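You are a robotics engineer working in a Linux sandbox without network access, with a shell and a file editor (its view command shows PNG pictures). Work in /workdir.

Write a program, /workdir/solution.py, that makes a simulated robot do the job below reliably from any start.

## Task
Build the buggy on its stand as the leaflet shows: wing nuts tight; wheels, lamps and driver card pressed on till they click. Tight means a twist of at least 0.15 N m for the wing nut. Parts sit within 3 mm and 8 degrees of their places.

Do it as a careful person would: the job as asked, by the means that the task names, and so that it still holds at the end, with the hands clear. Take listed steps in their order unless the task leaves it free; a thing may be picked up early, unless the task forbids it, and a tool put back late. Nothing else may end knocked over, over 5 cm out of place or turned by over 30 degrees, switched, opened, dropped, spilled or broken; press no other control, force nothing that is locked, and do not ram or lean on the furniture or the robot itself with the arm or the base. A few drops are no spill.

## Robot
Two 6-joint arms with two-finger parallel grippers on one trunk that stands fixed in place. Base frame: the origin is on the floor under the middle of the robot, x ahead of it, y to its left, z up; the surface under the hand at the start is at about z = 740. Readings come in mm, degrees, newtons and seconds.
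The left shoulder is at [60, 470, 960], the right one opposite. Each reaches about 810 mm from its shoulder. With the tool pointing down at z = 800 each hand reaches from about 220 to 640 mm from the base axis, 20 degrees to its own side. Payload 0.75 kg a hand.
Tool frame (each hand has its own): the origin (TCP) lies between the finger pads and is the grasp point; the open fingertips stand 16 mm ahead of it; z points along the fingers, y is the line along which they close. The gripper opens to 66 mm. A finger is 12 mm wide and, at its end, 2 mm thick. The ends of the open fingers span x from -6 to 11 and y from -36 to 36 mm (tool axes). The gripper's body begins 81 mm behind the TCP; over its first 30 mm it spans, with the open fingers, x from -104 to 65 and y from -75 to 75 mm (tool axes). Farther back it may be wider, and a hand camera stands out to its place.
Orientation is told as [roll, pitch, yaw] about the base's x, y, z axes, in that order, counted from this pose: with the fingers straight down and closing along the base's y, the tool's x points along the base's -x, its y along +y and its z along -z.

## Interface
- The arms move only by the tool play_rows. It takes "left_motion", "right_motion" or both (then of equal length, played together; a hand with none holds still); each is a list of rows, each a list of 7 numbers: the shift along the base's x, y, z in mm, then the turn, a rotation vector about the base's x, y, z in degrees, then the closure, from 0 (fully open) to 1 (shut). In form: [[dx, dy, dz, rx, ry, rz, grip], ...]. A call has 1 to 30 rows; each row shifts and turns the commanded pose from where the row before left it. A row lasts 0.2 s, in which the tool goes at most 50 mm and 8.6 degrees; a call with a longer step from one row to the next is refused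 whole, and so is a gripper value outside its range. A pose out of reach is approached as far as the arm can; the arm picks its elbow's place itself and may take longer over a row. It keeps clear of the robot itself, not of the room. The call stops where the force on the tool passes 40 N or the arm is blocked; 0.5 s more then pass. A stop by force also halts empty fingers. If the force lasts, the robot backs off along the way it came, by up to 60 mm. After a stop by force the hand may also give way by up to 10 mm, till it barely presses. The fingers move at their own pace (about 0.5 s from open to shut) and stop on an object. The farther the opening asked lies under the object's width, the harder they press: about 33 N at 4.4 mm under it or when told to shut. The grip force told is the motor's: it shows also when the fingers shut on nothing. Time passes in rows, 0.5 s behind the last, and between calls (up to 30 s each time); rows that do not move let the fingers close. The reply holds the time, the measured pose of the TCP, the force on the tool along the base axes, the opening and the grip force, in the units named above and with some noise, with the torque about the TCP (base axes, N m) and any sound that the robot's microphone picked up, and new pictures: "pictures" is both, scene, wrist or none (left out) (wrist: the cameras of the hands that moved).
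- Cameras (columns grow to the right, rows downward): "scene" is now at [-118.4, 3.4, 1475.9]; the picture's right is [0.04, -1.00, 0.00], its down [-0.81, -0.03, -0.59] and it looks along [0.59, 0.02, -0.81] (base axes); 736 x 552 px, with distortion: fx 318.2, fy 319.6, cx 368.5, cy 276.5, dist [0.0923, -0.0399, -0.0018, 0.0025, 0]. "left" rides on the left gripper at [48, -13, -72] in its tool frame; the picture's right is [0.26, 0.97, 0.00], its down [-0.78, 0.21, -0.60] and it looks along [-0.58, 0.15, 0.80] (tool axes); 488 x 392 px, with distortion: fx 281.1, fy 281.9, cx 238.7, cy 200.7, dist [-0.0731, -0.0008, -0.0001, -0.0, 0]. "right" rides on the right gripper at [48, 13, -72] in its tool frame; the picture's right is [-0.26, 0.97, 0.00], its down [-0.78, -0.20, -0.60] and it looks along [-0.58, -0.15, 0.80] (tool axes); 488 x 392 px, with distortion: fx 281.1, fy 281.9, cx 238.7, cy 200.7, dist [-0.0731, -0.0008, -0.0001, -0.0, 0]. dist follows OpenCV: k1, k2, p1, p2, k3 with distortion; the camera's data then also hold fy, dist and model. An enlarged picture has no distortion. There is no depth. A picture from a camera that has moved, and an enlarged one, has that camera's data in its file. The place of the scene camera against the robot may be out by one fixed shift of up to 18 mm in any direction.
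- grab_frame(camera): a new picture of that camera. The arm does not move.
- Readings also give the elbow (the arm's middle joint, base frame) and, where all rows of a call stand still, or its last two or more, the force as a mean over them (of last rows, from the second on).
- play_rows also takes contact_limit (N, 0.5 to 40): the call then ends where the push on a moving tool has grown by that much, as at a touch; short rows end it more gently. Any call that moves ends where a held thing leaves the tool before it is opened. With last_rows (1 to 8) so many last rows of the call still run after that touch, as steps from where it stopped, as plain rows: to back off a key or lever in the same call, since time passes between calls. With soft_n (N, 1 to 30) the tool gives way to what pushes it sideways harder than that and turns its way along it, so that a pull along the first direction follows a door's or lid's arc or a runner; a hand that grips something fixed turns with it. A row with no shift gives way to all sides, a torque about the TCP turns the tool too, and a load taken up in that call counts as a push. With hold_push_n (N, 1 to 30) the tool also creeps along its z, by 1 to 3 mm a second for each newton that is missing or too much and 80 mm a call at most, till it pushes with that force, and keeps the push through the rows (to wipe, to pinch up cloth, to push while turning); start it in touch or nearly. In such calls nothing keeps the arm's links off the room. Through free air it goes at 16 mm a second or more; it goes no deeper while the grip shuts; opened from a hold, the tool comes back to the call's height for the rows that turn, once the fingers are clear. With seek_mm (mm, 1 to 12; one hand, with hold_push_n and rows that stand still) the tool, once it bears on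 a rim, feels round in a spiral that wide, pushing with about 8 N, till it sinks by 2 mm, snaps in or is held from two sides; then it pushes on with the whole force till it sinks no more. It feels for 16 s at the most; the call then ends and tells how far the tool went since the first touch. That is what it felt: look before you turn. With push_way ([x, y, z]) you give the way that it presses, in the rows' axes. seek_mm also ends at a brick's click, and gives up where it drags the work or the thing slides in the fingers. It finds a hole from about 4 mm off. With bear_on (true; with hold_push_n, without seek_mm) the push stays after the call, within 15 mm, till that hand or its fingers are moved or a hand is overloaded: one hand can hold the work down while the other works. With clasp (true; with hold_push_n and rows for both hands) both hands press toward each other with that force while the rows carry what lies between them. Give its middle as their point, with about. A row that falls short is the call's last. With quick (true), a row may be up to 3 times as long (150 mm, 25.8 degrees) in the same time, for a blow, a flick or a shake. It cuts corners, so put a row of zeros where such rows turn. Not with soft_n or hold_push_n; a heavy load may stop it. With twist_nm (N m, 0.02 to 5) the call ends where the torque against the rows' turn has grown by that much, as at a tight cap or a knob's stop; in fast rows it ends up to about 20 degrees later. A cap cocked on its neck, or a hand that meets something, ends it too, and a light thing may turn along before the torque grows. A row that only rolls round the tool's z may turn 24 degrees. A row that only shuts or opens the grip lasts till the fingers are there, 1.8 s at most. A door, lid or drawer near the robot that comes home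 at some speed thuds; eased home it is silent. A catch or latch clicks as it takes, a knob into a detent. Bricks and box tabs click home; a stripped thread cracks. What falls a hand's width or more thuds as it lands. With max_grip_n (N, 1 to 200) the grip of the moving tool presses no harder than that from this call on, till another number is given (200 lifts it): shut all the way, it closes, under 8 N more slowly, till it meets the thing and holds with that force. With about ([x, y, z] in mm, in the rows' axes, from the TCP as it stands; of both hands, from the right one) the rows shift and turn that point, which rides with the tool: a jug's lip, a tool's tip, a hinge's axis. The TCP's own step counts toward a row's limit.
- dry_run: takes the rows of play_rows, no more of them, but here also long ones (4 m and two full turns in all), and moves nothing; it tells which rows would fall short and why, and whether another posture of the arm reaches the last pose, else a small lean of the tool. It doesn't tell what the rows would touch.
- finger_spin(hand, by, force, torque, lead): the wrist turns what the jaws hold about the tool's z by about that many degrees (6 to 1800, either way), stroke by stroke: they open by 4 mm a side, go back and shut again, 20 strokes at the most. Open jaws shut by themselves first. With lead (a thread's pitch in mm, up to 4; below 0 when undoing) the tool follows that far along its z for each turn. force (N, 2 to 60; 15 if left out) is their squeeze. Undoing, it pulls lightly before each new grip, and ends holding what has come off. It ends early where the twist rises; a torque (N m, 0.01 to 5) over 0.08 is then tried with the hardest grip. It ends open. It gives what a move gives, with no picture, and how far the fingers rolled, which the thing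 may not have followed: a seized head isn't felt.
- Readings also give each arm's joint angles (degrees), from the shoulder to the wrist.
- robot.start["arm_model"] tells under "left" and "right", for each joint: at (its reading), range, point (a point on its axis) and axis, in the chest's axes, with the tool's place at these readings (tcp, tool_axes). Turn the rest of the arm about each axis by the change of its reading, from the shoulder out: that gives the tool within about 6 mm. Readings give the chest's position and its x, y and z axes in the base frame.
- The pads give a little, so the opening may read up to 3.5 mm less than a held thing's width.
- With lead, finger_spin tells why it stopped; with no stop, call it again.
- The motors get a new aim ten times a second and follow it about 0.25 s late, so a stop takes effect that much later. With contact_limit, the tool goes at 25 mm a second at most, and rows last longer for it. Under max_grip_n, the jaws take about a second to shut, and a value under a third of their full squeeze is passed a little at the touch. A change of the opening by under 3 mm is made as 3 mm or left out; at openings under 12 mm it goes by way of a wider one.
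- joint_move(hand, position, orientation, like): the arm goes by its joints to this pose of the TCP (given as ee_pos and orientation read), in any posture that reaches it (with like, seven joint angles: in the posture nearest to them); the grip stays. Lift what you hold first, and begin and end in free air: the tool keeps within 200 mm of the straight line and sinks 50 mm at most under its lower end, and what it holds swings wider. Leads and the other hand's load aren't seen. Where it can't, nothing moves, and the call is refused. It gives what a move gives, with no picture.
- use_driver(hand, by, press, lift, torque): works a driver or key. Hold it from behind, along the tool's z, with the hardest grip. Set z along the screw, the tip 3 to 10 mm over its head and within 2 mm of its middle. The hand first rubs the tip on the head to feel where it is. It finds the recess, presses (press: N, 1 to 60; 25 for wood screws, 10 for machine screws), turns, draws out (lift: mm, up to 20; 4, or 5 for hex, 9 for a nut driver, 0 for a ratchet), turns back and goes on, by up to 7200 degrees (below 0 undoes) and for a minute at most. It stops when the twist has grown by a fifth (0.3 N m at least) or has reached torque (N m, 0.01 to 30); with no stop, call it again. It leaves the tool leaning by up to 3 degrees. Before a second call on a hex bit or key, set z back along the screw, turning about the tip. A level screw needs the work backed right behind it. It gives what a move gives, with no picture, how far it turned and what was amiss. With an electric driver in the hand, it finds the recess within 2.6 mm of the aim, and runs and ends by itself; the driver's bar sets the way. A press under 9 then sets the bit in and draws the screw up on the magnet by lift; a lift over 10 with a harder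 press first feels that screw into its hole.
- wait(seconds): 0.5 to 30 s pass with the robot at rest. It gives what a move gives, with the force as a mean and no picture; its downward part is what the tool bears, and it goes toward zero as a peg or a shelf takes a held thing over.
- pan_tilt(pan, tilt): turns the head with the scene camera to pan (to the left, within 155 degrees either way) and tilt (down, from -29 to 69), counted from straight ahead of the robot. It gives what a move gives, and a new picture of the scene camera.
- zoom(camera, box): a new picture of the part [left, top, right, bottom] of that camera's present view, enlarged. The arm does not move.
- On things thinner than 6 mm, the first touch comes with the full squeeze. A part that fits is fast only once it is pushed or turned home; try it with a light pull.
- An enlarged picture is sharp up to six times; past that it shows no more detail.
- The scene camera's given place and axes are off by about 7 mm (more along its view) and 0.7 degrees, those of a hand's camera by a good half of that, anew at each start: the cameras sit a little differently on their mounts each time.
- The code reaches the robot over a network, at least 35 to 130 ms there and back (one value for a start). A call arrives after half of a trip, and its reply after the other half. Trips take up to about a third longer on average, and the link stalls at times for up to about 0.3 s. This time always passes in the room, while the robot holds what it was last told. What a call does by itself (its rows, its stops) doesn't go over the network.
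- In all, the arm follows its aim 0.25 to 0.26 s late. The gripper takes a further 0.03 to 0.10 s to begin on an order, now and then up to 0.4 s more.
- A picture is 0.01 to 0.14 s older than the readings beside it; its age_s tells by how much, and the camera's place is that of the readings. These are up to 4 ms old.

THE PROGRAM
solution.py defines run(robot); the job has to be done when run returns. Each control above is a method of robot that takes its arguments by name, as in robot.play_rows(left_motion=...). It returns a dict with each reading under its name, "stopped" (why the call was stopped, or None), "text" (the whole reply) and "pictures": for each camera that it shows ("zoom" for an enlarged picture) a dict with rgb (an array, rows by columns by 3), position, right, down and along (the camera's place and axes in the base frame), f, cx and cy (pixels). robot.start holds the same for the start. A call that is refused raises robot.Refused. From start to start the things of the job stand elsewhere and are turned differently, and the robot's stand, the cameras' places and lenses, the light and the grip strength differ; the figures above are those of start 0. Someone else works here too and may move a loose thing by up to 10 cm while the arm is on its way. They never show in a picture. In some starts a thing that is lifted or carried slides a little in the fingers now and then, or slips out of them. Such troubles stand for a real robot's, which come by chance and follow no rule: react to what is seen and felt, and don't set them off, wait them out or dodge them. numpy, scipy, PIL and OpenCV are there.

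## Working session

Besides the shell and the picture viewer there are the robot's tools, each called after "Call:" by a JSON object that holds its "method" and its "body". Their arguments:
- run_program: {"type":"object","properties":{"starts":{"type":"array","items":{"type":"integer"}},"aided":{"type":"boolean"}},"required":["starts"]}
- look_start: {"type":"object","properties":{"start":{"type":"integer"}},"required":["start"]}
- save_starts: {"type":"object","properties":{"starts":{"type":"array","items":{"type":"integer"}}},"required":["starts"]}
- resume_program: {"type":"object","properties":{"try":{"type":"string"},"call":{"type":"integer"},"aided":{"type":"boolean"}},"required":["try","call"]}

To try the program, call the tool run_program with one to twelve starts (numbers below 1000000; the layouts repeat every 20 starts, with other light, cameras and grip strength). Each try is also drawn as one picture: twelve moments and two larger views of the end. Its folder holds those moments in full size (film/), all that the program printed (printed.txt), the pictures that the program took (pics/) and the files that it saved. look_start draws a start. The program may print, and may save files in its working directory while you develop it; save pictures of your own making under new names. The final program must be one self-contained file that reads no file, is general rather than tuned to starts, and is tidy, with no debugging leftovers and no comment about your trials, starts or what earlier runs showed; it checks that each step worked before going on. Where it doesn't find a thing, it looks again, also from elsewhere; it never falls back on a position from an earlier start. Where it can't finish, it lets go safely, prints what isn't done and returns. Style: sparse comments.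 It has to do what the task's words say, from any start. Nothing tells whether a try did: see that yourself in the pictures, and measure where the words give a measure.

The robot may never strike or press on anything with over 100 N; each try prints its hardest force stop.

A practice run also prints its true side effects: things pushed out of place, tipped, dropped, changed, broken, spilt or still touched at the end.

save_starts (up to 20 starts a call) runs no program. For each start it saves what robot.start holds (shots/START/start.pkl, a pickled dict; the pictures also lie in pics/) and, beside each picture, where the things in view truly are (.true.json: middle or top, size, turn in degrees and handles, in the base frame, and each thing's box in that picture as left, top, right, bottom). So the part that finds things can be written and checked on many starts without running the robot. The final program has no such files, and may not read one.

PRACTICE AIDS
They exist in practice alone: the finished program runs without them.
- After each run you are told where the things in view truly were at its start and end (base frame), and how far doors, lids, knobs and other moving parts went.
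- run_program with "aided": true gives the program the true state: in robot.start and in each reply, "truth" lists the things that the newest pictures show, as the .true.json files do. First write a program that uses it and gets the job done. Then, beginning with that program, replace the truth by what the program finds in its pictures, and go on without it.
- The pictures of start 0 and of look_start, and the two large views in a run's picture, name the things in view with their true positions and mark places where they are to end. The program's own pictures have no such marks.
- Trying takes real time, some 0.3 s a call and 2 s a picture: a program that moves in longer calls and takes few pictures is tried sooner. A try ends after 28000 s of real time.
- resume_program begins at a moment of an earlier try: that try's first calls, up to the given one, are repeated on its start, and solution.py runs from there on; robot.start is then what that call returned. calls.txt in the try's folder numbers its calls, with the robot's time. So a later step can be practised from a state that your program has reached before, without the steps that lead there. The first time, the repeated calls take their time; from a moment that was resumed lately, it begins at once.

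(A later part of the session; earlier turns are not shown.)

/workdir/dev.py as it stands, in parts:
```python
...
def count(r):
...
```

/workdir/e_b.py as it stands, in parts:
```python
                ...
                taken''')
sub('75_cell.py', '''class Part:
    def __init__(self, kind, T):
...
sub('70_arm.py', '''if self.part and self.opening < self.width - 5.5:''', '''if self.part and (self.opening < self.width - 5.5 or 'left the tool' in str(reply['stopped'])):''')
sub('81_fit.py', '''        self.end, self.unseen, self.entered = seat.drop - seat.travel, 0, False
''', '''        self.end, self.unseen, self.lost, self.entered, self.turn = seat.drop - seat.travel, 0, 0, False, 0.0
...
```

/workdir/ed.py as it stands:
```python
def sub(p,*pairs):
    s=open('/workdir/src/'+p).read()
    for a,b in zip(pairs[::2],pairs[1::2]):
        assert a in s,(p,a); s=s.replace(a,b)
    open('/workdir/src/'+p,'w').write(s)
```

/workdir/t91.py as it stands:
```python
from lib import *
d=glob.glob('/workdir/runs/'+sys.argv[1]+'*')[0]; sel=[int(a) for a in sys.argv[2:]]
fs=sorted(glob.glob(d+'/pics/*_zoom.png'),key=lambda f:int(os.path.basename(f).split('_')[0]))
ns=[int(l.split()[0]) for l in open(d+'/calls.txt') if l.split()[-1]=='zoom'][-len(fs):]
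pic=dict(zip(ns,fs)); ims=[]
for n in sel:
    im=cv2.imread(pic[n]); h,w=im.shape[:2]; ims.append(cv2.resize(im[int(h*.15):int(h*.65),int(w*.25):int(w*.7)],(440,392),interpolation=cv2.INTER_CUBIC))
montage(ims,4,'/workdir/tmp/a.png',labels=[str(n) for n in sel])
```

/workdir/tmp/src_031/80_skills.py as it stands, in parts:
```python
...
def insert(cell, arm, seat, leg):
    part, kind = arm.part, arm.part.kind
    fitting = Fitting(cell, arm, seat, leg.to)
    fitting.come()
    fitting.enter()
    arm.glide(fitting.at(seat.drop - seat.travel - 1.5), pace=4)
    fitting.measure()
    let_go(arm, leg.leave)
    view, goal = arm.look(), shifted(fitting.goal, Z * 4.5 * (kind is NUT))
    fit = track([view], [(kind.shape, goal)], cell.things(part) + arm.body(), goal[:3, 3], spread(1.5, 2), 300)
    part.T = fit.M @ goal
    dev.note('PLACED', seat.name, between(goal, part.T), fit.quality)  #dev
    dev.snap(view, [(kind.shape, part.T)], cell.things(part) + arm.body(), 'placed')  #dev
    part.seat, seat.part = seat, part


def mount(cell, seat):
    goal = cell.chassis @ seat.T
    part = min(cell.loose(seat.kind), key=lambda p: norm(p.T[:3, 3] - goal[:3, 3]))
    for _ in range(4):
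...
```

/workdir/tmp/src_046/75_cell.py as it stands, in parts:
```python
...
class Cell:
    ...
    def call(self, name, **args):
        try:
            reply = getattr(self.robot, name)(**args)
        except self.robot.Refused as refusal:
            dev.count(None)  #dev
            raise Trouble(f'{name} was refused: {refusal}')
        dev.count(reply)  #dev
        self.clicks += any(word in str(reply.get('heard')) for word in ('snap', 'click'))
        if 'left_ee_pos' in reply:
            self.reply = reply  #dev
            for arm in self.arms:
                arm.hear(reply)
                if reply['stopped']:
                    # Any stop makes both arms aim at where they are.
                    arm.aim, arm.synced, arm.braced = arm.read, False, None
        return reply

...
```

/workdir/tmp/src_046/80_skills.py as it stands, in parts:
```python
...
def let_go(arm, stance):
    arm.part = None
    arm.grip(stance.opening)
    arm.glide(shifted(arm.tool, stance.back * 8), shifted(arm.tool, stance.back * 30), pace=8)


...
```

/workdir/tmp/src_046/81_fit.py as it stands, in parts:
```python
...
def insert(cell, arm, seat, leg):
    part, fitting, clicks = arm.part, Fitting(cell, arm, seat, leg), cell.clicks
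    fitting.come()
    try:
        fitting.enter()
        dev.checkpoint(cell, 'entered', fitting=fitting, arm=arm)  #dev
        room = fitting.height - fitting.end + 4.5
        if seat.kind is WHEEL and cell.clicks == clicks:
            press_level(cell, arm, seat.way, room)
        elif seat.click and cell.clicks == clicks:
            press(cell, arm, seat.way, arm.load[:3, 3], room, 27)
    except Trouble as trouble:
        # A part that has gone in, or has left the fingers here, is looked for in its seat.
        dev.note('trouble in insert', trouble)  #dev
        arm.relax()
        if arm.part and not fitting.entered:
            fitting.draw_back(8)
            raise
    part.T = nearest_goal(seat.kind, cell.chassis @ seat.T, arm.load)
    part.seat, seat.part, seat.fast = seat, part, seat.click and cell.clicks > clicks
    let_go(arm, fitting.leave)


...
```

View /workdir/tmp/a.png

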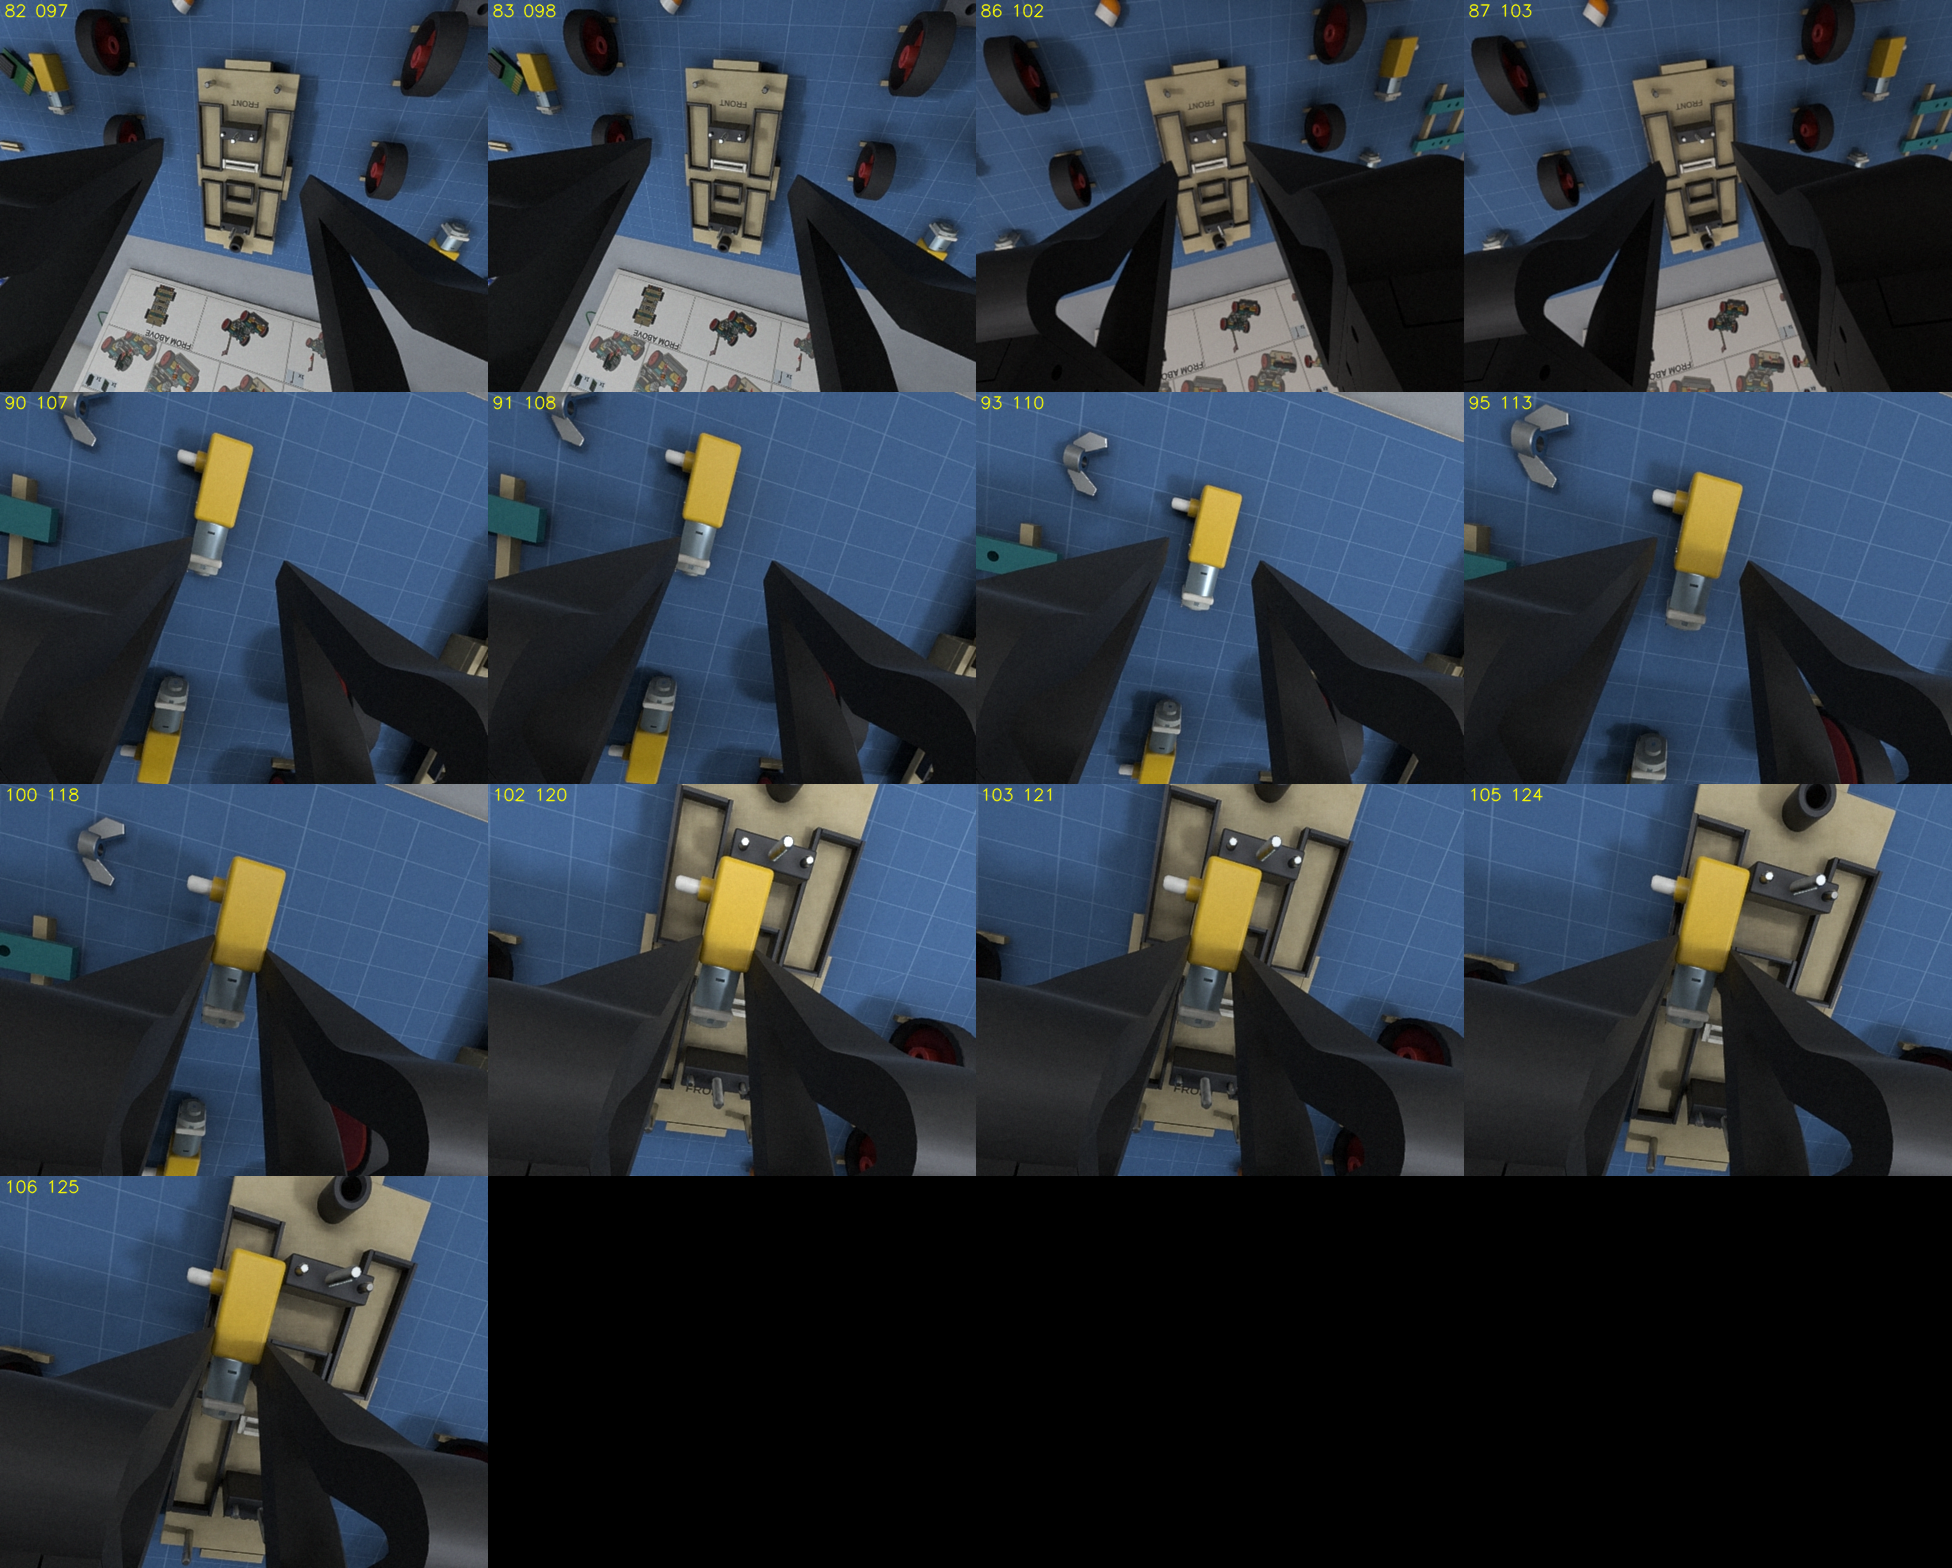

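```bash
cd /workdir; awk '$1>=358 && $1<=380' runs/046_start56/log.txt | grep -E " (load|part) " | cut -c1-110; ./r t91.py 046_start56 237 242 244 248 250 367 369 373
```

```text
358 492s part wing nut [-0.1 0.1 1.1 -7.6 -3.4 -0.6] 0.71 119.26 0 True 1.01
358 492s part wing nut [0.1 -0.2 2.0 -20.7 -8.0 0.4] 0.83 109.80 0.15 False 1.13
358 492s part wing nut [0.3 -0.5 1.6 -19.6 -8.0 0.7] 0.84 106.80 0.15 False 1.14
358 492s part wing nut [0.0 0.3 3.1 -27.6 -9.3 0.5] 0.88 115.10 0.03 True 1.18
358 492s part wing nut [0.0 0.3 3.1 -27.6 -9.3 0.4] 0.88 115.10 0.03 True 1.18
360 496s part wing nut [0.1 0.1 -0.3 2.5 0.2 0.6] 0.83 109.88 0 False 1.13
362 498s part wing nut [0.1 0.0 0.0 -1.0 1.1 -0.4] 0.80 132.80 0 True 1.10
367 503s load [-0.6 0.4 -0.6 -1.8 1.7 1.4] 0.76 132.86 1.30
369 506s load [0.4 -0.2 0.9 1.3 0.8 -0.7] 0.70 138.50 1.13
373 511s part wing nut [0.2 0.3 0.1 -1.0 0.1 0.5] 0.89 116.05 0 True 1.19
375 514s part wing nut [-0.2 -0.1 0.0 0.1 -0.5 0.5] 0.79 111.32 0 True 1.09
377 516s part wing nut [-0.1 0.1 0.1 -0.5 0.0 -0.3] 0.79 124.38 0 True 1.09
```

View /workdir/tmp/a.png

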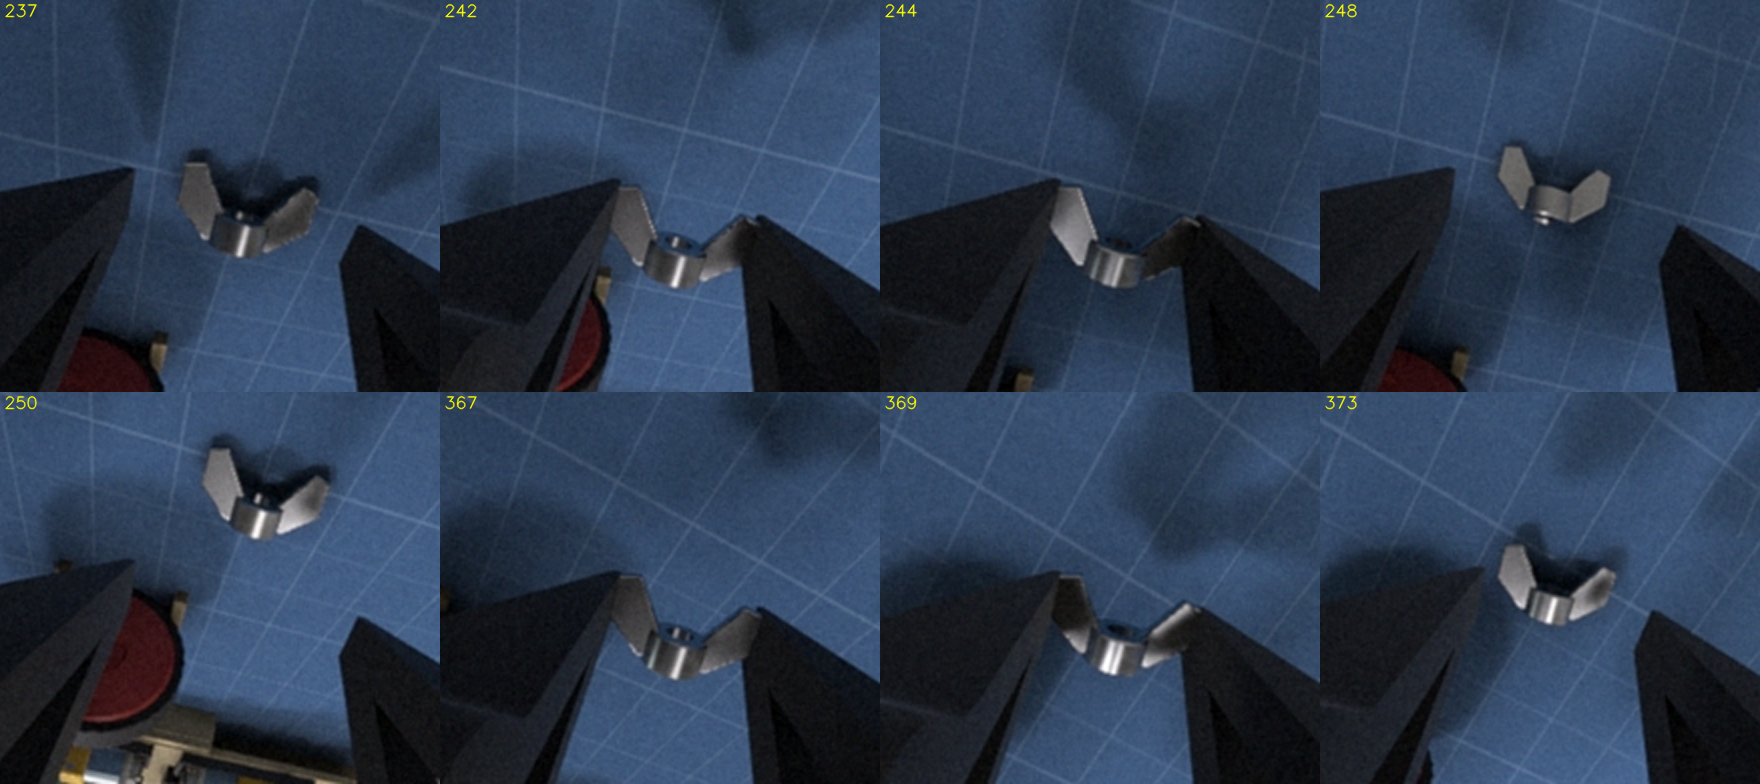

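```bash
cd /workdir; cat > e4.py <<'EOF'
from ed import sub
sub('75_cell.py',
"""        self.clicks += any(word in str(reply.get('heard')) for word in ('snap', 'click'))
""",
"""        # A pop is a part that comes unclicked.
        heard = str(reply.get('heard'))
        self.clicks += heard.count('snap') + heard.count('click') - heard.count('pop')
""")
sub('81_fit.py',
"""    part.seat, seat.part, seat.fast = seat, part, seat.click and cell.clicks > clicks
    let_go(arm, fitting.leave)
""",
"""    part.seat, seat.part = seat, part
    try:
        let_go(arm, fitting.leave)
    finally:
        seat.fast = seat.click and cell.clicks > clicks
""")
EOF
PYTHONPATH=. python e4.py; rm -rf tmp/src_047; cp -r src tmp/src_047; python build.py plain=1
```

```text
built {'plain': 1} 2751
```

Call:
{"method": "run_program", "body": {"starts": [57,59,47,98]}}

```text
start 57: the program ran to its end; ended at 1386 s after 925 calls; force stops 1, the hardest at 40 N; side effects: none; picture: runs/047_start57/film.png
truly, at the start (base frame, mm): yellow drive motor middle [355.0, 282.0, 760.0], turned 0.0 degrees; yellow drive motor middle [484.0, 282.0, 760.0], turned -180.0 degrees; yellow drive motor middle [356.0, -182.0, 760.0], turned 0.0 degrees; yellow drive motor middle [485.0, -182.0, 760.0], turned -180.0 degrees; teal clamp bar middle [407.0, 390.0, 760.0], turned -90.0 degrees; teal clamp bar middle [459.0, 390.0, 760.0], turned -90.0 degrees; grey bumper middle [556.0, 407.0, 755.0], turned 67.0 degrees; block battery middle [410.0, -257.0, 773.0], turned 131.0 degrees; flag mast middle [530.0, -303.0, 801.0], turned -90.0 degrees; red wheel middle [313.0, 184.0, 775.0], turned 0.0 degrees; red wheel middle [403.0, 184.0, 775.0], turned -180.0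 degrees; red wheel middle [314.0, -84.0, 775.0], turned 0.0 degrees; red wheel middle [404.0, -84.0, 775.0], turned -180.0 degrees; wing nut middle [421.0, 308.0, 755.0], turned -91.0 degrees; amber lamp middle [288.0, 40.0, 756.0], turned -20.0 degrees; wing nut middle [495.0, 372.0, 755.0], turned 63.0 degrees
truly, at the end (base frame, mm): yellow drive motor middle [396.0, 90.0, 781.0], turned 0.0 degrees; yellow drive motor middle [479.0, 90.0, 781.0], turned 180.0 degrees; yellow drive motor middle [396.0, 12.0, 781.0], turned 0.0 degrees; yellow drive motor middle [479.0, 12.0, 781.0], turned 180.0 degrees; teal clamp bar middle [382.0, 50.0, 795.0], turned 89.0 degrees; teal clamp bar middle [491.0, 52.0, 795.0], turned -91.0 degrees; grey bumper middle [343.0, 51.0, 776.0], turned -91.0 degrees; block battery middle [452.0, 51.0, 794.0], turned -91.0 degrees; flag mast middle [541.0, 51.0, 822.0], turned 0.0 degrees; red wheel middle [375.0, 107.0, 781.0], turned 0.0 degrees; red wheel middle [499.0, 107.0, 781.0], turned 180.0 degrees; red wheel middle [375.0, -5.0, 781.0], turned 0.0 degrees; red wheel middle [499.0, -5.0, 781.0], turned 180.0 degrees; wing nut middle [492.0, 51.0, 806.0], turned -87.0 degrees; amber lamp middle [343.0, 81.0, 791.0], turned -124.0 degrees; wing nut middle [382.0, 51.0, 806.0], turned 7.0 degrees
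the buggy is built

start 59: the program ran to its end; ended at 1487 s after 1036 calls; force stops 6, the hardest at 40 N; side effects: none; picture: runs/047_start59/film.png
truly, at the start (base frame, mm): yellow drive motor middle [405.0, 282.0, 760.0], turned 0.0 degrees; yellow drive motor middle [535.0, 282.0, 760.0], turned 180.0 degrees; yellow drive motor middle [405.0, -182.0, 760.0], turned 0.0 degrees; yellow drive motor middle [535.0, -182.0, 760.0], turned -180.0 degrees; teal clamp bar middle [457.0, 390.0, 760.0], turned -90.0 degrees; teal clamp bar middle [509.0, 390.0, 760.0], turned -90.0 degrees; grey bumper middle [598.0, 427.0, 755.0], turned 72.0 degrees; block battery middle [572.0, -230.0, 773.0], turned -167.0 degrees; flag mast middle [580.0, -303.0, 801.0], turned -90.0 degrees; red wheel middle [363.0, 184.0, 775.0], turned 0.0 degrees; red wheel middle [453.0, 184.0, 775.0], turned -180.0 degrees; red wheel middle [363.0, -84.0, 775.0], turned 0.0 degrees; red wheel middle [453.0, -84.0, 775.0], turned 180.0 degrees; wing nut middle [365.0, 375.0, 755.0], turned 123.0 degrees; amber lamp middle [606.0, -334.0, 756.0], turned -88.0 degrees; wing nut middle [458.0, 316.0, 755.0], turned -93.0 degrees
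truly, at the end (base frame, mm): yellow drive motor middle [445.0, 89.0, 781.0], turned 0.0 degrees; yellow drive motor middle [528.0, 90.0, 781.0], turned -180.0 degrees; yellow drive motor middle [445.0, 11.0, 781.0], turned 1.0 degrees; yellow drive motor middle [528.0, 11.0, 781.0], turned -180.0 degrees; teal clamp bar middle [431.0, 49.0, 795.0], turned -91.0 degrees; teal clamp bar middle [540.0, 52.0, 795.0], turned -90.0 degrees; grey bumper middle [392.0, 50.0, 776.0], turned 91.0 degrees; block battery middle [501.0, 50.0, 794.0], turned -89.0 degrees; flag mast middle [590.0, 51.0, 822.0], turned 0.0 degrees; red wheel middle [424.0, 106.0, 781.0], turned 0.0 degrees; red wheel middle [548.0, 107.0, 781.0], turned -180.0 degrees; red wheel middle [425.0, -6.0, 781.0], turned 1.0 degrees; red wheel middle [549.0, -5.0, 781.0], turned -180.0 degrees; wing nut middle [431.0, 50.0, 806.0], turned -29.0 degrees; amber lamp middle [392.0, 80.0, 791.0], turned 166.0 degrees; wing nut middle [541.0, 51.0, 806.0], turned -86.0 degrees
trouble: the fingers do not get round the rear wing nut
the buggy is built

start 47: the program ran to its end; ended at 1577 s after 1026 calls; force stops 0; side effects: none; picture: runs/047_start47/film.png
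truly, at the start (base frame, mm): yellow drive motor middle [405.0, 332.0, 760.0], turned 0.0 degrees; yellow drive motor middle [535.0, 332.0, 760.0], turned -180.0 degrees; yellow drive motor middle [405.0, -132.0, 760.0], turned 0.0 degrees; yellow drive motor middle [535.0, -132.0, 760.0], turned -180.0 degrees; teal clamp bar middle [457.0, 440.0, 760.0], turned -90.0 degrees; teal clamp bar middle [509.0, 440.0, 760.0], turned -90.0 degrees; grey bumper middle [646.0, 509.0, 750.0], turned 92.0 degrees; block battery middle [523.0, -182.0, 773.0], turned 2.0 degrees; flag mast middle [580.0, -253.0, 801.0], turned -90.0 degrees; red wheel middle [363.0, 234.0, 775.0], turned 0.0 degrees; red wheel middle [453.0, 234.0, 775.0], turned -180.0 degrees; red wheel middle [363.0, -34.0, 775.0], turned 0.0 degrees; red wheel middle [453.0, -34.0, 775.0], turned 180.0 degrees; wing nut middle [393.0, 382.0, 755.0], turned -163.0 degrees; amber lamp middle [264.0, -159.0, 747.0], turned 119.0 degrees; wing nut middle [391.0, 430.0, 755.0], turned -58.0 degrees
truly, at the end (base frame, mm): yellow drive motor middle [441.0, 150.0, 781.0], turned 5.0 degrees; yellow drive motor middle [523.0, 156.0, 781.0], turned -175.0 degrees; yellow drive motor middle [446.0, 71.0, 781.0], turned 5.0 degrees; yellow drive motor middle [530.0, 78.0, 781.0], turned -175.0 degrees; teal clamp bar middle [430.0, 109.0, 795.0], turned 93.0 degrees; teal clamp bar middle [539.0, 119.0, 795.0], turned -87.0 degrees; grey bumper middle [390.0, 106.0, 776.0], turned -85.0 degrees; block battery middle [499.0, 115.0, 794.0], turned 95.0 degrees; flag mast middle [588.0, 122.0, 822.0], turned 4.0 degrees; red wheel middle [419.0, 165.0, 781.0], turned 5.0 degrees; red wheel middle [542.0,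 175.0, 781.0], turned -175.0 degrees; red wheel middle [427.0, 53.0, 781.0], turned 5.0 degrees; red wheel middle [552.0, 63.0, 781.0], turned -175.0 degrees; wing nut middle [539.0, 118.0, 806.0], turned -83.0 degrees; amber lamp middle [389.0, 136.0, 791.0], turned 53.0 degrees; wing nut middle [430.0, 109.0, 806.0], turned 33.0 degrees
trouble: joint_move was refused: it found no way there; nothing moved
the buggy is built

start 98: the program ran to its end; ended at 1664 s after 1089 calls; force stops 1, the hardest at 40 N; side effects: none; picture: runs/047_start98/film.png
truly, at the start (base frame, mm): yellow drive motor middle [455.0, 332.0, 760.0], turned 0.0 degrees; yellow drive motor middle [585.0, 332.0, 760.0], turned 180.0 degrees; yellow drive motor middle [455.0, -132.0, 760.0], turned 0.0 degrees; yellow drive motor middle [585.0, -132.0, 760.0], turned -180.0 degrees; teal clamp bar middle [507.0, 440.0, 760.0], turned -90.0 degrees; teal clamp bar middle [559.0, 440.0, 760.0], turned -90.0 degrees; grey bumper middle [331.0, 424.0, 746.0], turned 89.0 degrees; block battery middle [568.0, -256.0, 773.0], turned 92.0 degrees; flag mast middle [630.0, -253.0, 801.0], turned -90.0 degrees; red wheel middle [413.0, 234.0, 775.0], turned 0.0 degrees; red wheel middle [503.0, 234.0, 775.0], turned -180.0 degrees; red wheel middle [413.0, -34.0, 775.0], turned 0.0 degrees; red wheel middle [503.0, -34.0, 775.0], turned 180.0 degrees; wing nut middle [424.0, 458.0, 755.0], turned 39.0 degrees; amber lamp middle [378.0, 72.0, 756.0], turned 167.0 degrees; wing nut middle [449.0, 386.0, 755.0], turned -69.0 degrees
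truly, at the end (base frame, mm): yellow drive motor middle [492.0, 155.0, 781.0], turned 4.0 degrees; yellow drive motor middle [575.0, 162.0, 781.0], turned -176.0 degrees; yellow drive motor middle [498.0, 77.0, 781.0], turned 4.0 degrees; yellow drive motor middle [580.0, 83.0, 781.0], turned -176.0 degrees; teal clamp bar middle [481.0, 115.0, 795.0], turned 93.0 degrees; teal clamp bar middle [590.0, 124.0, 795.0], turned -87.0 degrees; grey bumper middle [442.0, 112.0, 776.0], turned -86.0 degrees; block battery middle [550.0, 121.0, 794.0], turned 94.0 degrees; flag mast middle [642.0, 128.0, 822.0], turned 4.0 degrees; red wheel middle [470.0, 171.0, 781.0], turned 4.0 degrees; red wheel middle [594.0, 180.0, 781.0], turned -176.0 degrees; red wheel middle [478.0, 59.0, 781.0], turned 4.0 degrees; red wheel middle [601.0, 68.0, 781.0], turned -176.0 degrees; wing nut middle [591.0, 123.0, 806.0], turned -91.0 degrees; amber lamp middle [440.0, 142.0, 791.0], turned -136.0 degrees; wing nut middle [481.0, 115.0, 806.0], turned -88.0 degrees
trouble: the wing nut slipped out of the fingers
trouble: the wing nut is not where it was
trouble: the driver card was not caught
trouble: the driver card was not caught
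the buggy is built
```

```bash
cd /workdir; ls runs | tail -12; for d in runs/047_*; do echo == $d; grep -E "TROUBLE|TIGHT|BUG|SLID|STOP|SOUND|SQUARE|NUDGED" $d/log.txt | cut -c1-170; done
```

```text
045_start50
045_start52
045_start54
045_start63
046_start55
046_start56
046_start70
046_start83
047_start47
047_start57
047_start59
047_start98
== runs/047_start47
62 106s BOARD SLID [-67.0 2.4 -0.5 0.0 0.0 0.0]
67 111s BOARD SLID [0.4 2.5 -0.3 -0.0 0.1 1.6]
357 608s STOP stopped in row 19 (left hand): the torque grew by the amount asked; the commanded pose is now the measured one
377 631s TIGHT 0.34 -0.17
483 865s STOP stopped in row 26 (left hand): the torque grew by the amount asked; the commanded pose is now the measured one
501 886s TIGHT 0.32 -0.26
547 936s SOUND ['snap']
602 994s SOUND ['snap']
656 1053s SOUND ['snap']
703 1104s SOUND ['snap']
779 1212s SOUND ['snap']
831 1287s SOUND ['snap']
881 1355s SOUND ['snap']
972 1492s BOARD SLID [40.4 -11.2 0.4 0.0 0.0 0.0]
977 1498s BOARD SLID [-35.7 15.2 -0.4 0.0 0.0 0.2]
993 1528s BOARD SLID [39.5 -13.8 0.4 0.0 0.0 0.0]
998 1533s BOARD SLID [-39.5 13.8 -0.3 -0.0 -0.0 -0.0]
1002 1542s TROUBLE joint_move was refused: it found no way there; nothing moved
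1019 1568s BOARD SLID [61.7 -11.8 0.5 0.0 0.0 0.0]
1024 1573s BOARD SLID [-0.4 15.5 0.4 -0.0 -0.0 1.5]
== runs/047_start57
309 486s STOP stopped in row 21 (left hand): the torque grew by the amount asked; the commanded pose is now the measured one
330 509s TIGHT 0.36 -0.27
457 781s STOP stopped in row 19 (left hand): the torque grew by the amount asked; the commanded pose is now the measured one
475 799s TIGHT 0.35 -0.43
513 840s SOUND ['snap']
560 895s SOUND ['snap']
606 943s SOUND ['snap']
656 996s STOP stopped in row 1 (right hand): the force on the tool passed its limit at 40 N (the readings are from after the stop); the commanded pose is now the measured
687 1028s SOUND ['snap']
787 1175s SOUND ['snap']
845 1273s SOUND ['snap']
871 1310s SOUND ['snap']
== runs/047_start59
386 592s STOP stopped in row 23 (left hand): the torque grew by the amount asked; the commanded pose is now the measured one
399 606s STOP stopped in row 1 (left hand): the force on the tool passed its limit at 40 N (the readings are from after the stop); the commanded pose is now the measured 
402 608s STOP stopped in row 1 (left hand): the force on the tool passed its limit at 40 N (the readings are from after the stop); the commanded pose is now the measured 
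406 612s STOP stopped in row 6 (left hand): the force on the tool passed its limit at 40 N (the readings are from after the stop); the commanded pose is now the measured 
409 615s STOP stopped in row 4 (left hand): the force on the tool passed its limit at 40 N (the readings are from after the stop); the commanded pose is now the measured 
413 619s STOP stopped in row 2 (left hand): the force on the tool passed its limit at 40 N (the readings are from after the stop); the commanded pose is now the measured 
418 625s STOP stopped in row 2 (left hand): the force on the tool passed its limit at 40 N (the readings are from after the stop); the commanded pose is now the measured 
421 626s TROUBLE the fingers do not get round the rear wing nut
446 665s STOP stopped in row 9 (left hand): the torque grew by the amount asked; the commanded pose is now the measured one
489 711s STOP stopped in row 9 (left hand): the torque grew by the amount asked; the commanded pose is now the measured one
507 728s TIGHT 0.41 0.41
615 968s STOP stopped in row 17 (left hand): the torque grew by the amount asked; the commanded pose is now the measured one
635 988s TIGHT 0.34 0.19
679 1034s SOUND ['snap']
730 1090s SOUND ['snap']
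773 1135s SOUND ['snap']
814 1176s SOUND ['snap']
896 1288s SOUND ['snap']
949 1359s SOUND ['snap']
977 1400s SOUND ['snap']
== runs/047_start98
83 152s BOARD SLID [-103.1 3.6 0.6 0.0 0.0 0.0]
88 157s BOARD SLID [0.8 5.1 -0.8 0.0 0.1 2.3]
310 448s TROUBLE the wing nut slipped out of the fingers
317 466s SOUND ['thud']
438 712s STOP stopped in row 21 (left hand): the torque grew by the amount asked; the commanded pose is now the measured one
456 732s TIGHT 0.36 -0.26
461 748s TROUBLE the wing nut is not where it was
570 992s STOP stopped in row 21 (left hand): the torque grew by the amount asked; the commanded pose is now the measured one
588 1011s TIGHT 0.47 -0.77
630 1055s SOUND ['snap']
680 1109s SOUND ['snap']
723 1153s SOUND ['snap']
761 1193s STOP stopped in row 1 (right hand): the force on the tool passed its limit at 40 N (the readings are from after the stop); the commanded pose is now the measure
793 1223s SOUND ['snap']
864 1309s SOUND ['snap']
905 1367s SOUND ['snap']
926 1416s TROUBLE the driver card was not caught
946 1465s TROUBLE the driver card was not caught
1003 1549s SOUND ['snap']
1082 1655s BOARD SLID [105.6 -10.6 -0.6 0.0 0.0 0.0]
1087 1660s BOARD SLID [-3.7 18.7 0.5 -0.0 -0.0 2.6]
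```

```bash
cd /workdir; cat build.py; wc -l src/*
```

```text
import glob,sys,json,re
final='final' in sys.argv
cfg={}
for a in sys.argv[1:]:
    if '=' in a:
        k,v=a.split('=',1); cfg[k]=int(v) if v.lstrip('-').isdigit() else v
json.dump(cfg,open('/workdir/cfg.json','w'))
src='\n\n'.join(open(f).read() for f in sorted(glob.glob('/workdir/src/*.py')))
if final:
    src=''.join(l for l in src.splitlines(True) if not l.rstrip().endswith('#dev'))
    assert 'dev.' not in src
else:
    src="import sys; sys.path.insert(0,'/workdir'); import dev\n"+src
    if 'exp' in cfg: src+='\n'+open('/workdir/'+cfg['exp']).read()
open('/workdir/solution.py','w').write(src); compile(src,'solution.py','exec'); print('built',cfg,len(src.splitlines()))
    77 src/10_math.py
   121 src/20_solids.py
   208 src/30_vision.py
   191 src/40_models.py
   116 src/45_hand.py
   271 src/50_find.py
   236 src/60_plan.py
   419 src/70_arm.py
   164 src/75_cell.py
   202 src/80_skills.py
   338 src/81_fit.py
   145 src/82_screw.py
   103 src/83_board.py
   133 src/90_main.py
  2724 total
```

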